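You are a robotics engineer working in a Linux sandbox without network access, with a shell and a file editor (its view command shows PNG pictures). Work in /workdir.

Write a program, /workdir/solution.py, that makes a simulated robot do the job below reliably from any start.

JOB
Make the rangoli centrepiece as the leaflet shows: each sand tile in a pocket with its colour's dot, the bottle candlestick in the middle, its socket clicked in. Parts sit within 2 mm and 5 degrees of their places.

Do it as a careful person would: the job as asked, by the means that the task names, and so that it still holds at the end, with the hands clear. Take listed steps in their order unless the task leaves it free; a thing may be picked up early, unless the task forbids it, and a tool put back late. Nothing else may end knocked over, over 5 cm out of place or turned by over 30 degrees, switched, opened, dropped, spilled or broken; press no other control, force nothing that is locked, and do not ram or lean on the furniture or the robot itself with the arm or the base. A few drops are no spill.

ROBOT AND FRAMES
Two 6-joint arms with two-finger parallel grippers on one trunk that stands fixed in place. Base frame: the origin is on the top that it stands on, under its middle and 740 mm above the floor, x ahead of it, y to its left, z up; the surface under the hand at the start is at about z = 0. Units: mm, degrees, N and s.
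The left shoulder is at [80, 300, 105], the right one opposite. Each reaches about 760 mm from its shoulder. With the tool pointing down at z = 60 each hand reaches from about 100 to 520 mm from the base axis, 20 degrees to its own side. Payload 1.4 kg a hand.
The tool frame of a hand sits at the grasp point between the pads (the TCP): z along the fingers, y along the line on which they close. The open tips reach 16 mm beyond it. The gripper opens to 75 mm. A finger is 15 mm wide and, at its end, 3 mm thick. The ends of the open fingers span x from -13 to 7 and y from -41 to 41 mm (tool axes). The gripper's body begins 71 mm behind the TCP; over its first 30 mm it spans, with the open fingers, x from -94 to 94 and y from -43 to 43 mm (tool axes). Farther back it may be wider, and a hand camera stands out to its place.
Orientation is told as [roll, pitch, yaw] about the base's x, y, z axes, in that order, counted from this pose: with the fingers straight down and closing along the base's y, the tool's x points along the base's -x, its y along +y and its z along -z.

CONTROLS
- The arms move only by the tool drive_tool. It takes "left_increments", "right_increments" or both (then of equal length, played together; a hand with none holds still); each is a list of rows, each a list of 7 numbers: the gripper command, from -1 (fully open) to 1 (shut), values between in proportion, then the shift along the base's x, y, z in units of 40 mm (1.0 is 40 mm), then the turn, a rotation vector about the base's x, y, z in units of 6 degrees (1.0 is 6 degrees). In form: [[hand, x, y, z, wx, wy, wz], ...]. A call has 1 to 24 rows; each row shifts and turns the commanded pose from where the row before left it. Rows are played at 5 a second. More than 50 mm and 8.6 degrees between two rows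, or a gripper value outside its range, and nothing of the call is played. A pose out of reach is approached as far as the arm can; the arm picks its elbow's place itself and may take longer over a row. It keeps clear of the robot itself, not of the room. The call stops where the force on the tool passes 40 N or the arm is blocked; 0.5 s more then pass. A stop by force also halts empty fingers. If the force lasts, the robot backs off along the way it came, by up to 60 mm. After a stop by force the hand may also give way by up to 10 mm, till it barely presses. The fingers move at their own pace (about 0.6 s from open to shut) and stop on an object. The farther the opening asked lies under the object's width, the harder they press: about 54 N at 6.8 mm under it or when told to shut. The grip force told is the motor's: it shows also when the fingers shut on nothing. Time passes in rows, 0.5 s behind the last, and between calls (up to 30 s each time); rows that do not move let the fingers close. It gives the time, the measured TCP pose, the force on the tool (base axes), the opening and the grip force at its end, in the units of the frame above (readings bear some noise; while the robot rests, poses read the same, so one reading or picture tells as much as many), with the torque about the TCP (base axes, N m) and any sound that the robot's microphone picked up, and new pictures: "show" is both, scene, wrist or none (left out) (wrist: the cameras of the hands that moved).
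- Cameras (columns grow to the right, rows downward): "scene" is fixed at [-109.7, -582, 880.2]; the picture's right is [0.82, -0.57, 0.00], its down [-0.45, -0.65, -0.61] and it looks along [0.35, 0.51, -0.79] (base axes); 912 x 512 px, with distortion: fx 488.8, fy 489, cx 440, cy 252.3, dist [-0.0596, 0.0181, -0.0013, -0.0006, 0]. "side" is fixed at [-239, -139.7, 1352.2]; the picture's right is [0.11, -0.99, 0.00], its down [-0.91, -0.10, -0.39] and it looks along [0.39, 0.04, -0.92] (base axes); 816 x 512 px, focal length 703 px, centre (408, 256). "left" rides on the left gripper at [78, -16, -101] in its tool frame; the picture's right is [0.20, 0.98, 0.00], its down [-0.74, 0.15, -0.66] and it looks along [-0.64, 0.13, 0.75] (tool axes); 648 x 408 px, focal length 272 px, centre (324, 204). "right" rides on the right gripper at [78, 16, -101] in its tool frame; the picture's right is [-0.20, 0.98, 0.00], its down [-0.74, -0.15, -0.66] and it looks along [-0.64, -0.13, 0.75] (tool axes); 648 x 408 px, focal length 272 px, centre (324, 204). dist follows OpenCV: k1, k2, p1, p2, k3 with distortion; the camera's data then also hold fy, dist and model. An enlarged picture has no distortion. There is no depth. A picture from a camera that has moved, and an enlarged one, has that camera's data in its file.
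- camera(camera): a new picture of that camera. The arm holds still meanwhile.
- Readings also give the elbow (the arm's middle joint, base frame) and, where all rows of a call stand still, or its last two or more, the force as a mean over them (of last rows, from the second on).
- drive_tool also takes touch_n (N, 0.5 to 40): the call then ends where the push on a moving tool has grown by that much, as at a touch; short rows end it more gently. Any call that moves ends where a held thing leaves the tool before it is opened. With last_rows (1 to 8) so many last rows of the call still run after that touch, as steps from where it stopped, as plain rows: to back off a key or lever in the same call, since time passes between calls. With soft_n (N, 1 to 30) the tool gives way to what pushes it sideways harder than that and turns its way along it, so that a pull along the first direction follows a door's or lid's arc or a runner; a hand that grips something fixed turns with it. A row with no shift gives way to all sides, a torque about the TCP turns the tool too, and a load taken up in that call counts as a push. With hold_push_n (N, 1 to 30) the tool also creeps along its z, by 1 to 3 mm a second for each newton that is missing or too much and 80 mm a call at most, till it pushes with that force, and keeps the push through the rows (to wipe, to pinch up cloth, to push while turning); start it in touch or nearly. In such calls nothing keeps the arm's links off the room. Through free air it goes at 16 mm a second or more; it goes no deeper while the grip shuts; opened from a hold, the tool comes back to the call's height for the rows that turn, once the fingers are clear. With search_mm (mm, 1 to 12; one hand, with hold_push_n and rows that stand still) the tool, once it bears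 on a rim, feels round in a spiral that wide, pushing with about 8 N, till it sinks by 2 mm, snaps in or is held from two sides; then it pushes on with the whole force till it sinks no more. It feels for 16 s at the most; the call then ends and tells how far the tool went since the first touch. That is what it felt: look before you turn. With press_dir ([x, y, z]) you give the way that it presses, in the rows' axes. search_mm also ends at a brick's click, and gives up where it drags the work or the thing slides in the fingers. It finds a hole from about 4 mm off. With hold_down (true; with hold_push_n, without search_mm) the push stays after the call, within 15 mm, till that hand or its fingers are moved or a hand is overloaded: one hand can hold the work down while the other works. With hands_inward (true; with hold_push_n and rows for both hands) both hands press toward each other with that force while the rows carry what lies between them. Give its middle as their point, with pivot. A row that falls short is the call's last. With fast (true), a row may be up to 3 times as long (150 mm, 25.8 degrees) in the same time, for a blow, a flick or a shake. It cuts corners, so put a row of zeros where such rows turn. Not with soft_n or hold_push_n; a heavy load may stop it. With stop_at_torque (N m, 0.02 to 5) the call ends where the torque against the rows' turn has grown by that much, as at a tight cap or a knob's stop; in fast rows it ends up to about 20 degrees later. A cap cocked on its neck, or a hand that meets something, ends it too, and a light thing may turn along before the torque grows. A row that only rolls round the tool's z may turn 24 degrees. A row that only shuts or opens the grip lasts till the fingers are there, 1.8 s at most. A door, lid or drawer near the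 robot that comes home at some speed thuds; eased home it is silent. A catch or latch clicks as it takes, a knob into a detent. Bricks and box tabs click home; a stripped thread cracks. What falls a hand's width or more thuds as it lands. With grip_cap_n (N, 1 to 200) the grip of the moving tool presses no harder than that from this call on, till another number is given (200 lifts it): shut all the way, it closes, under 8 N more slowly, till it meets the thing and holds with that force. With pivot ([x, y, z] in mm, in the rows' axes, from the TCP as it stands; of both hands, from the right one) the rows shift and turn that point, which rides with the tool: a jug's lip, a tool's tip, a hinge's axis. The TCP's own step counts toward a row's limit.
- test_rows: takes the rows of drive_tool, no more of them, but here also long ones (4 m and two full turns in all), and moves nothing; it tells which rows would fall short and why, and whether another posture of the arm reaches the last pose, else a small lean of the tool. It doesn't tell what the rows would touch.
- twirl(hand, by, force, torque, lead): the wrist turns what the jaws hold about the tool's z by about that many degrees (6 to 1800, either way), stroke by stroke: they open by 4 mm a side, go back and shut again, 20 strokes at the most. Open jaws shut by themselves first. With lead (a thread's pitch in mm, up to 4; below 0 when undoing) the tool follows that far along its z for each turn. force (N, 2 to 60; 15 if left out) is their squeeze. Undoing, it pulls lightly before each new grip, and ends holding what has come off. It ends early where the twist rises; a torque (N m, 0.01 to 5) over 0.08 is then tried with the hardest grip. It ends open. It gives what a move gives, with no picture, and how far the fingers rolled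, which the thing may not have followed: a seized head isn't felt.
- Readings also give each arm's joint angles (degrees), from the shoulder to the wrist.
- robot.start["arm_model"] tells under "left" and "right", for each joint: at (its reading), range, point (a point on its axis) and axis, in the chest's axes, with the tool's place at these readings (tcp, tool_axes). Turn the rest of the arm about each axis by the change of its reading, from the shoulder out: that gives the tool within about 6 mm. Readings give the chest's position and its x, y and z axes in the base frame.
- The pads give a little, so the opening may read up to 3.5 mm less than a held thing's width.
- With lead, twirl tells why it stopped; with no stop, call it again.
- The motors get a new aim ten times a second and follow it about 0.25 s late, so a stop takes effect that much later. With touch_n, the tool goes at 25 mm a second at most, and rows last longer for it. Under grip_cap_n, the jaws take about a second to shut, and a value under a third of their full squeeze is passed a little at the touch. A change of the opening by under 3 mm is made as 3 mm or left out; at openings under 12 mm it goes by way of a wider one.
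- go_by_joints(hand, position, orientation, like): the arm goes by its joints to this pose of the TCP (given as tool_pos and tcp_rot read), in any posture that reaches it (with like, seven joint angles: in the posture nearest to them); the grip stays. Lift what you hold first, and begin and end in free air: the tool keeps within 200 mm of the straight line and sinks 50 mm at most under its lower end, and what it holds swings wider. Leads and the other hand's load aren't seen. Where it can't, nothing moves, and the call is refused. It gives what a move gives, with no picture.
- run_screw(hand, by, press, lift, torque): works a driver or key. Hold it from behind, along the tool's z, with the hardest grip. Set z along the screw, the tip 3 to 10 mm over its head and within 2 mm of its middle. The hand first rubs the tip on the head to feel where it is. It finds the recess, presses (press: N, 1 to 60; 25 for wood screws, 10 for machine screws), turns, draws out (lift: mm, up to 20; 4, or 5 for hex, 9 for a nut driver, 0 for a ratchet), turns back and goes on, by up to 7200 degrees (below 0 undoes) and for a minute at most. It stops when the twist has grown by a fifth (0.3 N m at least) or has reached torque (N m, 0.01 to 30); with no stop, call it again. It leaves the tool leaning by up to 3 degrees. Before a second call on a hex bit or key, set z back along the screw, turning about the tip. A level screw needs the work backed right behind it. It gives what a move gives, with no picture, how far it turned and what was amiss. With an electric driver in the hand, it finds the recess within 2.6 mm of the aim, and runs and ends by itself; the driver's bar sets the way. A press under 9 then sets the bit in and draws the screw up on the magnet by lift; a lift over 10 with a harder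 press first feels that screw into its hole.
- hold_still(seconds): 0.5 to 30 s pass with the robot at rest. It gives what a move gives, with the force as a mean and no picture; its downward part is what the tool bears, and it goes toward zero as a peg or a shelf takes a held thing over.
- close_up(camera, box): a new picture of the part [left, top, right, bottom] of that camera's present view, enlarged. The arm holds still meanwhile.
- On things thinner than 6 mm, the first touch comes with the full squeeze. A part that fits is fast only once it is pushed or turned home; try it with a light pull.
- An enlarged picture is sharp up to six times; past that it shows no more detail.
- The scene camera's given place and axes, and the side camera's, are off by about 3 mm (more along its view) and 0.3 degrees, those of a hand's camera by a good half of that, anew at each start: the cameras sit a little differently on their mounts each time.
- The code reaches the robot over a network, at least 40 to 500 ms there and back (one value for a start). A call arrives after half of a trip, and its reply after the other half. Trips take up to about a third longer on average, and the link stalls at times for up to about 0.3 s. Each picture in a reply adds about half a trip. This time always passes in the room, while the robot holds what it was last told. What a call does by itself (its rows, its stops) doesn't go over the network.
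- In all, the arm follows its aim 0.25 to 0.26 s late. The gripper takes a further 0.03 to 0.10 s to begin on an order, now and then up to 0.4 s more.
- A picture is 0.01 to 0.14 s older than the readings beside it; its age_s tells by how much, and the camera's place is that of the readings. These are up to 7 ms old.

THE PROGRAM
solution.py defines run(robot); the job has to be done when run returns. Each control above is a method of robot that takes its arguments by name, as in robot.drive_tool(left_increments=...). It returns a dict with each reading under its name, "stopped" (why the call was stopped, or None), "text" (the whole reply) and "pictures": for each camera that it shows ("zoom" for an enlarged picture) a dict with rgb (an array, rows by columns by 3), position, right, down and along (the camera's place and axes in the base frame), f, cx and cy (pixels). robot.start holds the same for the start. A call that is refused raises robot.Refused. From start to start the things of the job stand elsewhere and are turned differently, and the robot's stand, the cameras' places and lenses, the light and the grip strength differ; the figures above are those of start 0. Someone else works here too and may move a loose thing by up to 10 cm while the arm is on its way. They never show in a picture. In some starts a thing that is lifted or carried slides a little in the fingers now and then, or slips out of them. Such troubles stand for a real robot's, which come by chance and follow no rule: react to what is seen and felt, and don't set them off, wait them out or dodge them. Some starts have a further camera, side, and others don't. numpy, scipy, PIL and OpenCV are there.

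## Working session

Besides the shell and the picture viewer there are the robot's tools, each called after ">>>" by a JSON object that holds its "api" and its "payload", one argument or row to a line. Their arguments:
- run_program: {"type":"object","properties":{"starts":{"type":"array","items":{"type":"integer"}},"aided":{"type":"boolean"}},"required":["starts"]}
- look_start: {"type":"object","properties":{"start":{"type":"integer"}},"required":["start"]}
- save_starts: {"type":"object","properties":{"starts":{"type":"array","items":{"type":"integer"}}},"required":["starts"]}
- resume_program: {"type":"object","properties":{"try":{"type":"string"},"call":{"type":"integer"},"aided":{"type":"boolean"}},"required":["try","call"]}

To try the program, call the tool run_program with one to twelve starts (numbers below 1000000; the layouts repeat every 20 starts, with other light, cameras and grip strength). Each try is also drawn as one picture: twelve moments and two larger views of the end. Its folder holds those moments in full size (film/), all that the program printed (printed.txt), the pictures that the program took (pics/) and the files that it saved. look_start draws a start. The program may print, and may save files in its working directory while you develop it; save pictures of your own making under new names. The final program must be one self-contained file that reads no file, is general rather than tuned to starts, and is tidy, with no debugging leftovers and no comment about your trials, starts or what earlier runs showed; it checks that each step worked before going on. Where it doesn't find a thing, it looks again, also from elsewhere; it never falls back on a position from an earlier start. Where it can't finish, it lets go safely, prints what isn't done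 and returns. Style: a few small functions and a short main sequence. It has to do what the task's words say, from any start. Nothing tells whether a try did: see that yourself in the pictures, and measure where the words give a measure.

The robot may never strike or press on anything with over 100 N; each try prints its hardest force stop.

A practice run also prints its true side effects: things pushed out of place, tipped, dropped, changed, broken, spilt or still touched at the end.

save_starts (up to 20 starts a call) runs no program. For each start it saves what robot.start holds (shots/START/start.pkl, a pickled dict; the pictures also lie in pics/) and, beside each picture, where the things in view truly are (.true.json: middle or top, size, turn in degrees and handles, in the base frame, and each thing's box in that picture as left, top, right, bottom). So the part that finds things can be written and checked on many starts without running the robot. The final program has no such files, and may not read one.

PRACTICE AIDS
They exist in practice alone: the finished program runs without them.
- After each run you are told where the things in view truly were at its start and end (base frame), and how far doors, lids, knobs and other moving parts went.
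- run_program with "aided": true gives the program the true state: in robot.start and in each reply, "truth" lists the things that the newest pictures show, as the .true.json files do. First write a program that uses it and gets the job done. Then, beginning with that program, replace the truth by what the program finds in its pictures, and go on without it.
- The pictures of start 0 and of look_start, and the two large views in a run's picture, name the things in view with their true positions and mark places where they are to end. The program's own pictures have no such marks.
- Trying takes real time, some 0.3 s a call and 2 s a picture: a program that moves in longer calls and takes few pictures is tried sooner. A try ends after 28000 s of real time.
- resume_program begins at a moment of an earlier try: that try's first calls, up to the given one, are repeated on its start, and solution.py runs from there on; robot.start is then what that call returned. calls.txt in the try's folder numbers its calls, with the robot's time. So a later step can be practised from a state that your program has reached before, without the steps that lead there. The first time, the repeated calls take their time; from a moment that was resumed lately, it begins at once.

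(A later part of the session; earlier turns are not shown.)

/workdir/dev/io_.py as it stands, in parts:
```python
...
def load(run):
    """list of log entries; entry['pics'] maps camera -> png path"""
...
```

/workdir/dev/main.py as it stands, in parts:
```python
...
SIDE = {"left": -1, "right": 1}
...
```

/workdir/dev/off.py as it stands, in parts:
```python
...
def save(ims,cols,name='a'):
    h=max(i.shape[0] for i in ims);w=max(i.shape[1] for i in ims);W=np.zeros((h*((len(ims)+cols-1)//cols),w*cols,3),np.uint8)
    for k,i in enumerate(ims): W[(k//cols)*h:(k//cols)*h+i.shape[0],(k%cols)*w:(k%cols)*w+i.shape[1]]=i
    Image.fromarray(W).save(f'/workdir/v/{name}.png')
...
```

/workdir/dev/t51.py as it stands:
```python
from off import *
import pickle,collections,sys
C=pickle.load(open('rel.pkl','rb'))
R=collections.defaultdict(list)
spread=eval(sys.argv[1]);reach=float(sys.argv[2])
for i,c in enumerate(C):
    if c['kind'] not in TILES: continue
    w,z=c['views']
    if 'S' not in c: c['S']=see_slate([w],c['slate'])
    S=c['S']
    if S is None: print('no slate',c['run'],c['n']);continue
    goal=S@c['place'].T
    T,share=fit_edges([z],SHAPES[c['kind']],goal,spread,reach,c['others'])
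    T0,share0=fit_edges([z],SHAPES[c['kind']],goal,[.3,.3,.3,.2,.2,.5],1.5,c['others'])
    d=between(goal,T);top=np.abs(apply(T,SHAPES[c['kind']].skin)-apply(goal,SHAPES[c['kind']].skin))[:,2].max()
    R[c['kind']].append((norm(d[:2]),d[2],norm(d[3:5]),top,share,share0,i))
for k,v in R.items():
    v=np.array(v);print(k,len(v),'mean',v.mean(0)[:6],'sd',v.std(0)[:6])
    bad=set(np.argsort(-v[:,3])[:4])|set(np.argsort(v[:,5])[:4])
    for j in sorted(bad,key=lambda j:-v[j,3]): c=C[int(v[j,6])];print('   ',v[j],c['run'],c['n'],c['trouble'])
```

View /workdir/v/a.png

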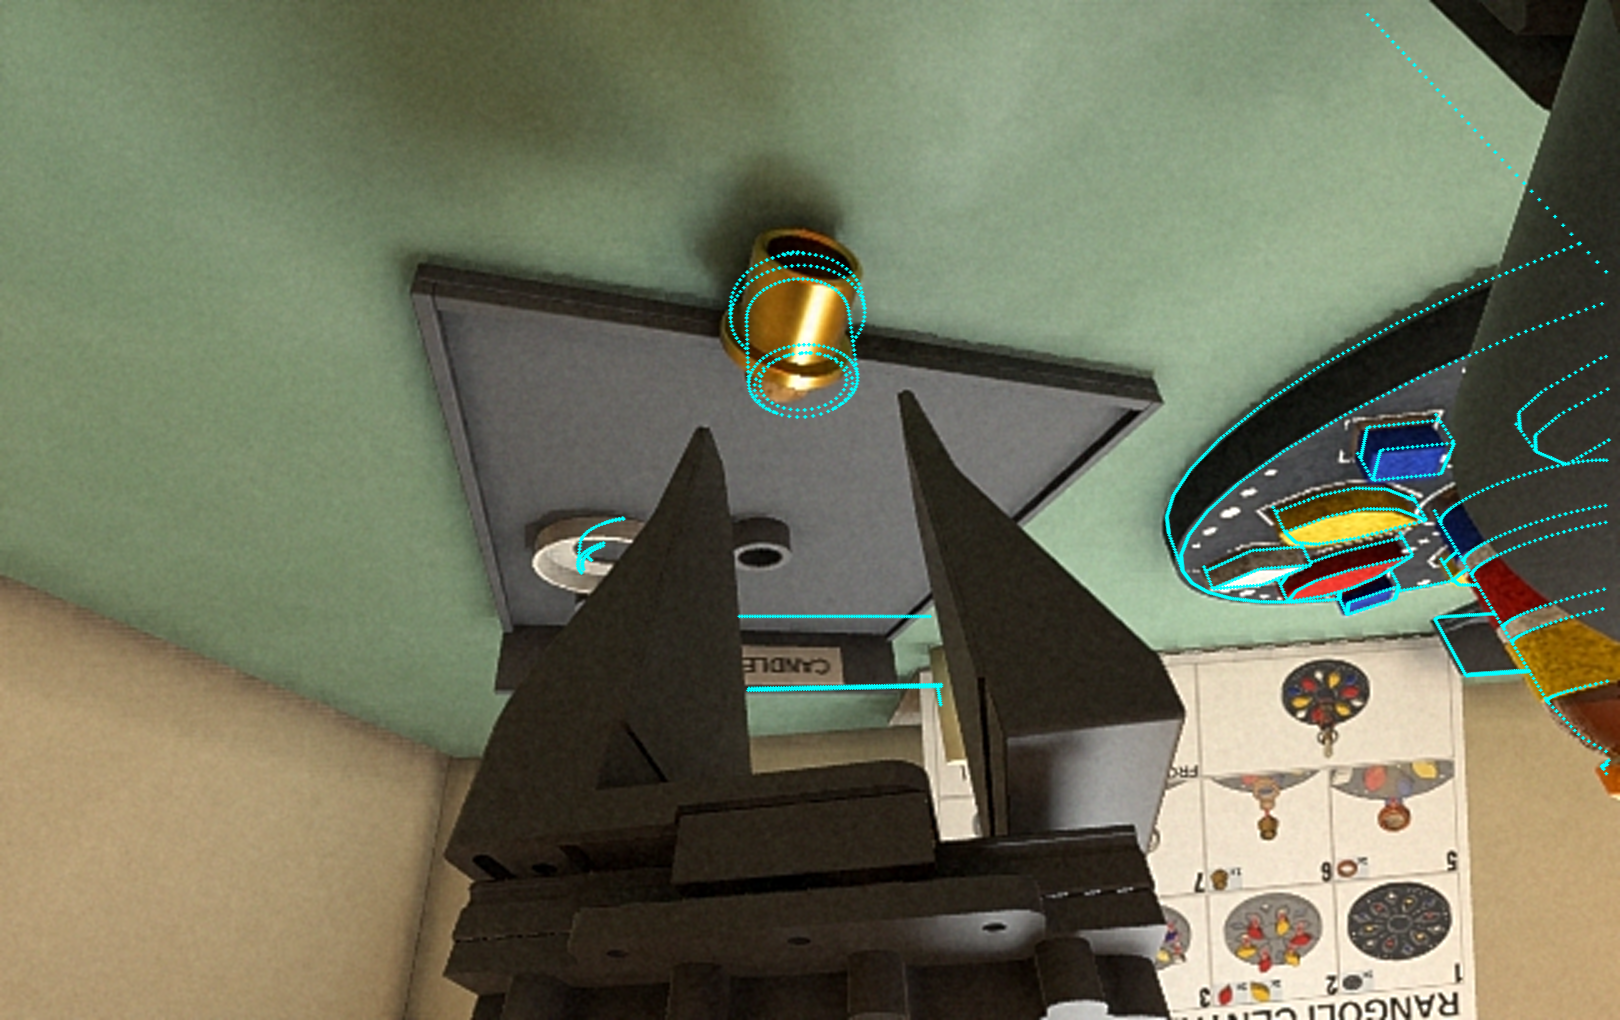

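```bash
cd /workdir/dev; sed -e "s/if c\['kind'\] not in TILES: continue/if c['kind'] in TILES: continue/" -e "s/if S is None: print('no slate',c\['run'\],c\['n'\]);continue/if S is None: print('no slate',c['kind'],c['run'],c['n']);S=c['slate']/" t51.py > t54.py; time python t54.py "[1.5,1.5,2,3,3,2]" 5
```

```text
no slate dish 018_start37 439
no slate bottle 019_start21 454
bottle 26 mean [ 0.42 -0.44  0.38  0.63  0.78  0.76] sd [0.21 0.38 0.24 0.47 0.16 0.16]
    [  0.16  -1.15   1.14   1.69   0.81   0.81 323.  ] 019_start27 463 False
    [ 0.33 -1.13  0.68  1.45  0.75  0.75 14.  ] 017_start10 464 False
    [  0.73  -1.05   0.62   1.34   0.79   0.73 133.  ] 018_start24 521 False
    [  0.13  -1.04   0.63   1.33   0.79   0.8  353.  ] 019_start29 480 False
    [  0.51  -0.81   0.53   1.06   0.75   0.7  246.  ] 018_start39 446 False
    [  0.14  -0.51   0.29   0.64   0.79   0.74 181.  ] 018_start34 586 False
    [  0.   0.   0.   0.   0.   0. 277.] 019_start21 454 False
ring 25 mean [ 0.7  -0.19  1.02  0.63  0.85  0.82] sd [0.3  0.15 0.63 0.26 0.05 0.06]
    [  1.23  -0.27   2.45   1.26   0.86   0.83 398.  ] 019_start33 535 False
    [ 0.48 -0.11  2.45  1.11  0.9   0.81 15.  ] 017_start10 486 False
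    [  1.15  -0.35   1.72   1.05   0.84   0.8  247.  ] 018_start39 474 False
    [  0.81  -0.22   1.96   1.02   0.83   0.81 413.  ] 019_start35 740 False
    [  0.6   -0.15   1.25   0.64   0.75   0.73 199.  ] 018_start36 475 False
    [ 0.68 -0.17  1.15  0.63  0.81  0.77 58.  ] 017_start14 608 False
    [  0.2   -0.2    1.     0.6    0.8    0.76 118.  ] 017_start8 438 False
    [  0.31  -0.21   0.54   0.42   0.8    0.76 339.  ] 019_start28 462 False
socket 14 mean [ 0.92 -0.51  0.65  0.7   0.87  0.84] sd [0.18 0.18 0.16 0.21 0.02 0.02]
    [  0.64  -0.9    0.8    1.14   0.87   0.82 135.  ] 018_start24 573 False
    [  0.68  -0.84   0.83   1.08   0.9    0.87 232.  ] 018_start38 452 False
    [ 1.21 -0.59  0.87  0.85  0.83  0.81 16.  ] 017_start10 511 False
    [  1.01  -0.54   0.97   0.82   0.86   0.84 248.  ] 018_start39 502 False
    [ 1.03 -0.48  0.61  0.65  0.86  0.83 32.  ] 017_start11 483 False
    [  1.03  -0.44   0.63   0.62   0.87   0.83 200.  ] 018_start36 497 False
dish 24 mean [1.02 0.19 0.09 0.23 0.8  0.8 ] sd [0.3  0.14 0.05 0.13 0.02 0.02]
    [  0.55   0.52   0.06   0.55   0.79   0.79 217.  ] 018_start37 439 False
    [ 1.26  0.41  0.15  0.48  0.79  0.79 17.  ] 017_start10 534 False
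    [  1.     0.41   0.16   0.48   0.77   0.77 295.  ] 019_start22 745 False
    [  1.33   0.37   0.1    0.42   0.79   0.79 152.  ] 018_start25 536 False
    [  0.96   0.25   0.07   0.28   0.79   0.78 249.  ] 018_start39 525 False
    [ 0.97  0.22  0.03  0.24  0.78  0.77 33.  ] 017_start11 509 False
    [  1.37   0.19   0.06   0.22   0.78   0.76 325.  ] 019_start27 538 False
real	0m41.076s
user	1m9.881s
sys	0m6.527s
```

```bash
cd /workdir/dev; cat > t55.py <<'E'
from off import *
import pickle,sys
rows=[]
for s in range(int(sys.argv[1]),int(sys.argv[2])):
    f=f'/workdir/shots/{s}/start.pkl'
    if not os.path.exists(f): continue
    st=pickle.load(open(f,'rb'))
    for h in SIDE:
        p=st['pictures'][h];rgb=p['rgb'].astype(np.float32)
        fing=rgb[345:365,250:400].reshape(-1,3);m=np.median(fing,0)
        g=cv2.cvtColor(rgb,cv2.COLOR_RGB2GRAY);noise=np.median(np.abs(g-cv2.medianBlur(g,3)))
        n2=(g-cv2.blur(g,(3,3)))[345:365,250:400];
        gm=np.hypot(cv2.Sobel(g,-1,1,0),cv2.Sobel(g,-1,0,1));g2=cv2.GaussianBlur(g,(0,0),1.5);gm2=np.hypot(cv2.Sobel(g2,-1,1,0),cv2.Sobel(g2,-1,0,1))
        rows.append((s,SIDE[h],m[0]/m[1],m[2]/m[1],m[1],rgb.mean(),(rgb.max(2)>250).mean()*100,np.median(np.abs(n2)),np.percentile(gm,99.5)/np.percentile(gm2,99.5),p['f']))
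R=np.array(rows);print(len(R));print('med',np.median(R,0))
for j,name in enumerate('R/G B/G fing mean sat noise sharp f'.split(),2):
    o=np.argsort(R[:,j]);print(name,[(int(R[k,0]),int(R[k,1]),round(R[k,j],2)) for k in list(o[:4])+list(o[-4:])])
E
python t55.py 1000 1400 | sed 's/np.float64//g'
```

```text
40
med [1010.5     0.      1.15    0.81   40.75  116.87    0.27    1.03    2.04  271.5 ]
R/G [(1002, 1, (1.03)), (1012, 1, (1.04)), (1014, 1, (1.05)), (1017, 1, (1.06)), (1006, -1, (1.22)), (1019, -1, (1.23)), (1016, -1, (1.24)), (1020, -1, (1.25))]
B/G [(1019, -1, (0.72)), (1006, 1, (0.74)), (1015, -1, (0.75)), (1006, -1, (0.75)), (1017, 1, (0.88)), (1002, 1, (0.88)), (1014, 1, (0.91)), (1012, 1, (0.98))]
fing [(1020, -1, (32.0)), (1018, 1, (32.0)), (1001, -1, (33.0)), (1008, 1, (33.0)), (1017, 1, (50.0)), (1012, 1, (51.0)), (1013, 1, (57.0)), (1002, 1, (68.0))]
mean [(1018, 1, (92.54)), (1020, -1, (93.62)), (1009, 1, (99.88)), (1010, -1, (100.69)), (1000, -1, (133.54)), (1015, -1, (137.13)), (1004, 1, (138.61)), (1002, -1, (140.85))]
sat [(1001, -1, (0.0)), (1007, -1, (0.0)), (1008, 1, (0.0)), (1008, -1, (0.0)), (1013, 1, (8.46)), (1002, -1, (8.69)), (1002, 1, (9.1)), (1004, 1, (11.74))]
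noise [(1008, -1, (0.55)), (1002, 1, (0.67)), (1013, 1, (0.69)), (1017, -1, (0.69)), (1005, 1, (1.54)), (1020, -1, (1.57)), (1004, 1, (1.68)), (1011, 1, (1.71))]
sharp [(1014, -1, (1.54)), (1001, -1, (1.59)), (1001, 1, (1.62)), (1018, -1, (1.63)), (1016, 1, (2.41)), (1000, -1, (2.42)), (1002, 1, (2.45)), (1013, 1, (2.46))]
f [(1000, -1, (271.5)), (1000, 1, (271.5)), (1001, -1, (271.5)), (1001, 1, (271.5)), (1019, -1, (271.5)), (1019, 1, (271.5)), (1020, -1, (271.5)), (1020, 1, (271.5))]
```

>>> {"api": "save_starts", "payload": {
  "starts": [1021,1022,1024,1025,1026,1027,1028,1029,1030,1031,1032,1033,1034,1035,1036,1037,1038,1039,1040,1041]
}}

```text
shots/1021: start.pkl, pics/000_scene.true.json, pics/000_right.true.json, pics/000_left.true.json, pics/000_side.true.json
shots/1022: start.pkl, pics/000_scene.true.json, pics/000_right.true.json, pics/000_left.true.json, pics/000_side.true.json
shots/1024: start.pkl, pics/000_scene.true.json, pics/000_right.true.json, pics/000_left.true.json, pics/000_side.true.json
shots/1025: start.pkl, pics/000_scene.true.json, pics/000_right.true.json, pics/000_left.true.json, pics/000_side.true.json
shots/1026: start.pkl, pics/000_scene.true.json, pics/000_right.true.json, pics/000_left.true.json, pics/000_side.true.json
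shots/1027: start.pkl, pics/000_scene.true.json, pics/000_right.true.json, pics/000_left.true.json, pics/000_side.true.json
shots/1028: start.pkl, pics/000_scene.true.json, pics/000_right.true.json, pics/000_left.true.json, pics/000_side.true.json
shots/1029: start.pkl, pics/000_scene.true.json, pics/000_right.true.json, pics/000_left.true.json, pics/000_side.true.json
shots/1030: start.pkl, pics/000_scene.true.json, pics/000_right.true.json, pics/000_left.true.json, pics/000_side.true.json
shots/1031: start.pkl, pics/000_scene.true.json, pics/000_right.true.json, pics/000_left.true.json, pics/000_side.true.json
shots/1032: start.pkl, pics/000_scene.true.json, pics/000_right.true.json, pics/000_left.true.json, pics/000_side.true.json
shots/1033: start.pkl, pics/000_scene.true.json, pics/000_right.true.json, pics/000_left.true.json, pics/000_side.true.json
shots/1034: start.pkl, pics/000_scene.true.json, pics/000_right.true.json, pics/000_left.true.json, pics/000_side.true.json
shots/1035: start.pkl, pics/000_scene.true.json, pics/000_right.true.json, pics/000_left.true.json, pics/000_side.true.json
shots/1036: start.pkl, pics/000_scene.true.json, pics/000_right.true.json, pics/000_left.true.json, pics/000_side.true.json
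shots/1037: start.pkl, pics/000_scene.true.json, pics/000_right.true.json, pics/000_left.true.json, pics/000_side.true.json
shots/1038: start.pkl, pics/000_scene.true.json, pics/000_right.true.json, pics/000_left.true.json, pics/000_side.true.json
shots/1039: start.pkl, pics/000_scene.true.json, pics/000_right.true.json, pics/000_left.true.json, pics/000_side.true.json
shots/1040: start.pkl, pics/000_scene.true.json, pics/000_right.true.json, pics/000_left.true.json, pics/000_side.true.json
shots/1041: start.pkl, pics/000_scene.true.json, pics/000_right.true.json, pics/000_left.true.json, pics/000_side.true.json
```

>>> {"api": "save_starts", "payload": {
  "starts": [1042,1044,1045,1046,1047,1048,1049,1050,1051,1052,1053,1054,1055,1056,1057,1058,1059,1060,1061,1062]
}}

```text
shots/1042: start.pkl, pics/000_scene.true.json, pics/000_right.true.json, pics/000_left.true.json, pics/000_side.true.json
shots/1044: start.pkl, pics/000_scene.true.json, pics/000_right.true.json, pics/000_left.true.json, pics/000_side.true.json
shots/1045: start.pkl, pics/000_scene.true.json, pics/000_right.true.json, pics/000_left.true.json, pics/000_side.true.json
shots/1046: start.pkl, pics/000_scene.true.json, pics/000_right.true.json, pics/000_left.true.json, pics/000_side.true.json
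shots/1047: start.pkl, pics/000_scene.true.json, pics/000_right.true.json, pics/000_left.true.json, pics/000_side.true.json
shots/1048: start.pkl, pics/000_scene.true.json, pics/000_right.true.json, pics/000_left.true.json, pics/000_side.true.json
shots/1049: start.pkl, pics/000_scene.true.json, pics/000_right.true.json, pics/000_left.true.json, pics/000_side.true.json
shots/1050: start.pkl, pics/000_scene.true.json, pics/000_right.true.json, pics/000_left.true.json, pics/000_side.true.json
shots/1051: start.pkl, pics/000_scene.true.json, pics/000_right.true.json, pics/000_left.true.json, pics/000_side.true.json
shots/1052: start.pkl, pics/000_scene.true.json, pics/000_right.true.json, pics/000_left.true.json, pics/000_side.true.json
shots/1053: start.pkl, pics/000_scene.true.json, pics/000_right.true.json, pics/000_left.true.json, pics/000_side.true.json
shots/1054: start.pkl, pics/000_scene.true.json, pics/000_right.true.json, pics/000_left.true.json, pics/000_side.true.json
shots/1055: start.pkl, pics/000_scene.true.json, pics/000_right.true.json, pics/000_left.true.json, pics/000_side.true.json
shots/1056: start.pkl, pics/000_scene.true.json, pics/000_right.true.json, pics/000_left.true.json, pics/000_side.true.json
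shots/1057: start.pkl, pics/000_scene.true.json, pics/000_right.true.json, pics/000_left.true.json, pics/000_side.true.json
shots/1058: start.pkl, pics/000_scene.true.json, pics/000_right.true.json, pics/000_left.true.json, pics/000_side.true.json
shots/1059: start.pkl, pics/000_scene.true.json, pics/000_right.true.json, pics/000_left.true.json, pics/000_side.true.json
shots/1060: start.pkl, pics/000_scene.true.json, pics/000_right.true.json, pics/000_left.true.json, pics/000_side.true.json
shots/1061: start.pkl, pics/000_scene.true.json, pics/000_right.true.json, pics/000_left.true.json, pics/000_side.true.json
shots/1062: start.pkl, pics/000_scene.true.json, pics/000_right.true.json, pics/000_left.true.json, pics/000_side.true.json
```

>>> {"api": "save_starts", "payload": {
  "starts": [1064,1065,1066,1067,1068,1069,1070,1071,1072,1073,1074,1075,1076,1077,1078,1079,1080,1081,1082,1084]
}}

```text
shots/1064: start.pkl, pics/000_scene.true.json, pics/000_right.true.json, pics/000_left.true.json, pics/000_side.true.json
shots/1065: start.pkl, pics/000_scene.true.json, pics/000_right.true.json, pics/000_left.true.json, pics/000_side.true.json
shots/1066: start.pkl, pics/000_scene.true.json, pics/000_right.true.json, pics/000_left.true.json, pics/000_side.true.json
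shots/1067: start.pkl, pics/000_scene.true.json, pics/000_right.true.json, pics/000_left.true.json, pics/000_side.true.json
shots/1068: start.pkl, pics/000_scene.true.json, pics/000_right.true.json, pics/000_left.true.json, pics/000_side.true.json
shots/1069: start.pkl, pics/000_scene.true.json, pics/000_right.true.json, pics/000_left.true.json, pics/000_side.true.json
shots/1070: start.pkl, pics/000_scene.true.json, pics/000_right.true.json, pics/000_left.true.json, pics/000_side.true.json
shots/1071: start.pkl, pics/000_scene.true.json, pics/000_right.true.json, pics/000_left.true.json, pics/000_side.true.json
shots/1072: start.pkl, pics/000_scene.true.json, pics/000_right.true.json, pics/000_left.true.json, pics/000_side.true.json
shots/1073: start.pkl, pics/000_scene.true.json, pics/000_right.true.json, pics/000_left.true.json, pics/000_side.true.json
shots/1074: start.pkl, pics/000_scene.true.json, pics/000_right.true.json, pics/000_left.true.json, pics/000_side.true.json
shots/1075: start.pkl, pics/000_scene.true.json, pics/000_right.true.json, pics/000_left.true.json, pics/000_side.true.json
shots/1076: start.pkl, pics/000_scene.true.json, pics/000_right.true.json, pics/000_left.true.json, pics/000_side.true.json
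shots/1077: start.pkl, pics/000_scene.true.json, pics/000_right.true.json, pics/000_left.true.json, pics/000_side.true.json
shots/1078: start.pkl, pics/000_scene.true.json, pics/000_right.true.json, pics/000_left.true.json, pics/000_side.true.json
shots/1079: start.pkl, pics/000_scene.true.json, pics/000_right.true.json, pics/000_left.true.json, pics/000_side.true.json
shots/1080: start.pkl, pics/000_scene.true.json, pics/000_right.true.json, pics/000_left.true.json, pics/000_side.true.json
shots/1081: start.pkl, pics/000_scene.true.json, pics/000_right.true.json, pics/000_left.true.json, pics/000_side.true.json
shots/1082: start.pkl, pics/000_scene.true.json, pics/000_right.true.json, pics/000_left.true.json, pics/000_side.true.json
shots/1084: start.pkl, pics/000_scene.true.json, pics/000_right.true.json, pics/000_left.true.json, pics/000_side.true.json
```

>>> {"api": "save_starts", "payload": {
  "starts": [1085,1086,1087,1088,1089,1090,1091,1092,1093,1094,1095,1096,1097,1098,1099,1100,1101,1102,1104,1105]
}}

```text
shots/1085: start.pkl, pics/000_scene.true.json, pics/000_right.true.json, pics/000_left.true.json, pics/000_side.true.json
shots/1086: start.pkl, pics/000_scene.true.json, pics/000_right.true.json, pics/000_left.true.json, pics/000_side.true.json
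shots/1087: start.pkl, pics/000_scene.true.json, pics/000_right.true.json, pics/000_left.true.json, pics/000_side.true.json
shots/1088: start.pkl, pics/000_scene.true.json, pics/000_right.true.json, pics/000_left.true.json, pics/000_side.true.json
shots/1089: start.pkl, pics/000_scene.true.json, pics/000_right.true.json, pics/000_left.true.json, pics/000_side.true.json
shots/1090: start.pkl, pics/000_scene.true.json, pics/000_right.true.json, pics/000_left.true.json, pics/000_side.true.json
shots/1091: start.pkl, pics/000_scene.true.json, pics/000_right.true.json, pics/000_left.true.json, pics/000_side.true.json
shots/1092: start.pkl, pics/000_scene.true.json, pics/000_right.true.json, pics/000_left.true.json, pics/000_side.true.json
shots/1093: start.pkl, pics/000_scene.true.json, pics/000_right.true.json, pics/000_left.true.json, pics/000_side.true.json
shots/1094: start.pkl, pics/000_scene.true.json, pics/000_right.true.json, pics/000_left.true.json, pics/000_side.true.json
shots/1095: start.pkl, pics/000_scene.true.json, pics/000_right.true.json, pics/000_left.true.json, pics/000_side.true.json
shots/1096: start.pkl, pics/000_scene.true.json, pics/000_right.true.json, pics/000_left.true.json, pics/000_side.true.json
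shots/1097: start.pkl, pics/000_scene.true.json, pics/000_right.true.json, pics/000_left.true.json, pics/000_side.true.json
shots/1098: start.pkl, pics/000_scene.true.json, pics/000_right.true.json, pics/000_left.true.json, pics/000_side.true.json
shots/1099: start.pkl, pics/000_scene.true.json, pics/000_right.true.json, pics/000_left.true.json, pics/000_side.true.json
shots/1100: start.pkl, pics/000_scene.true.json, pics/000_right.true.json, pics/000_left.true.json, pics/000_side.true.json
shots/1101: start.pkl, pics/000_scene.true.json, pics/000_right.true.json, pics/000_left.true.json, pics/000_side.true.json
shots/1102: start.pkl, pics/000_scene.true.json, pics/000_right.true.json, pics/000_left.true.json, pics/000_side.true.json
shots/1104: start.pkl, pics/000_scene.true.json, pics/000_right.true.json, pics/000_left.true.json, pics/000_side.true.json
shots/1105: start.pkl, pics/000_scene.true.json, pics/000_right.true.json, pics/000_left.true.json, pics/000_side.true.json
```

```bash
cd /workdir/dev; python t55.py 1000 1400 | sed 's/np.float64//g'; python - <<'E'
from off import *
import pickle
ims=[]
for s in range(1000,1106):
    f=f'/workdir/shots/{s}/start.pkl'
    if not os.path.exists(f): continue
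    st=pickle.load(open(f,'rb'))
    for h in SIDE:
        im=cv2.resize(st['pictures'][h]['rgb'],(120,76),interpolation=cv2.INTER_AREA);cv2.putText(im,str(s%1000)+h[0],(2,72),0,.4,(0,255,255),1);ims.append(im)
save(ims,16)
E
```

```text
200
med [1052.5     0.      1.15    0.81   41.    117.24    0.38    0.99    2.03  271.5 ]
R/G [(1068, 1, (1.02)), (1045, 1, (1.02)), (1002, 1, (1.03)), (1048, 1, (1.04)), (1061, -1, (1.26)), (1098, 1, (1.28)), (1047, -1, (1.28)), (1084, -1, (1.29))]
B/G [(1047, -1, (0.7)), (1093, -1, (0.71)), (1019, -1, (0.72)), (1098, 1, (0.72)), (1076, -1, (0.89)), (1014, 1, (0.91)), (1048, 1, (0.92)), (1012, 1, (0.98))]
fing [(1098, 1, (29.0)), (1081, -1, (29.0)), (1057, -1, (30.0)), (1050, -1, (30.0)), (1099, 1, (57.0)), (1061, 1, (58.0)), (1082, 1, (58.0)), (1002, 1, (68.0))]
mean [(1079, 1, (84.11)), (1098, 1, (84.54)), (1062, 1, (85.2)), (1075, 1, (91.99)), (1029, -1, (141.81)), (1034, -1, (143.38)), (1065, -1, (144.29)), (1065, 1, (150.39))]
sat [(1001, -1, (0.0)), (1007, -1, (0.0)), (1008, 1, (0.0)), (1008, -1, (0.0)), (1004, 1, (11.74)), (1032, 1, (11.99)), (1036, 1, (12.14)), (1065, 1, (20.07))]
noise [(1059, 1, (0.52)), (1074, -1, (0.54)), (1092, 1, (0.54)), (1092, -1, (0.55)), (1033, -1, (1.78)), (1047, -1, (1.79)), (1098, 1, (1.8)), (1052, 1, (1.91))]
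sharp [(1058, 1, (1.5)), (1014, -1, (1.54)), (1049, 1, (1.54)), (1046, -1, (1.56)), (1062, 1, (2.57)), (1022, 1, (2.65)), (1067, 1, (2.65)), (1045, 1, (2.7))]
f [(1000, -1, (271.5)), (1000, 1, (271.5)), (1001, -1, (271.5)), (1001, 1, (271.5)), (1104, -1, (271.5)), (1104, 1, (271.5)), (1105, -1, (271.5)), (1105, 1, (271.5))]
```

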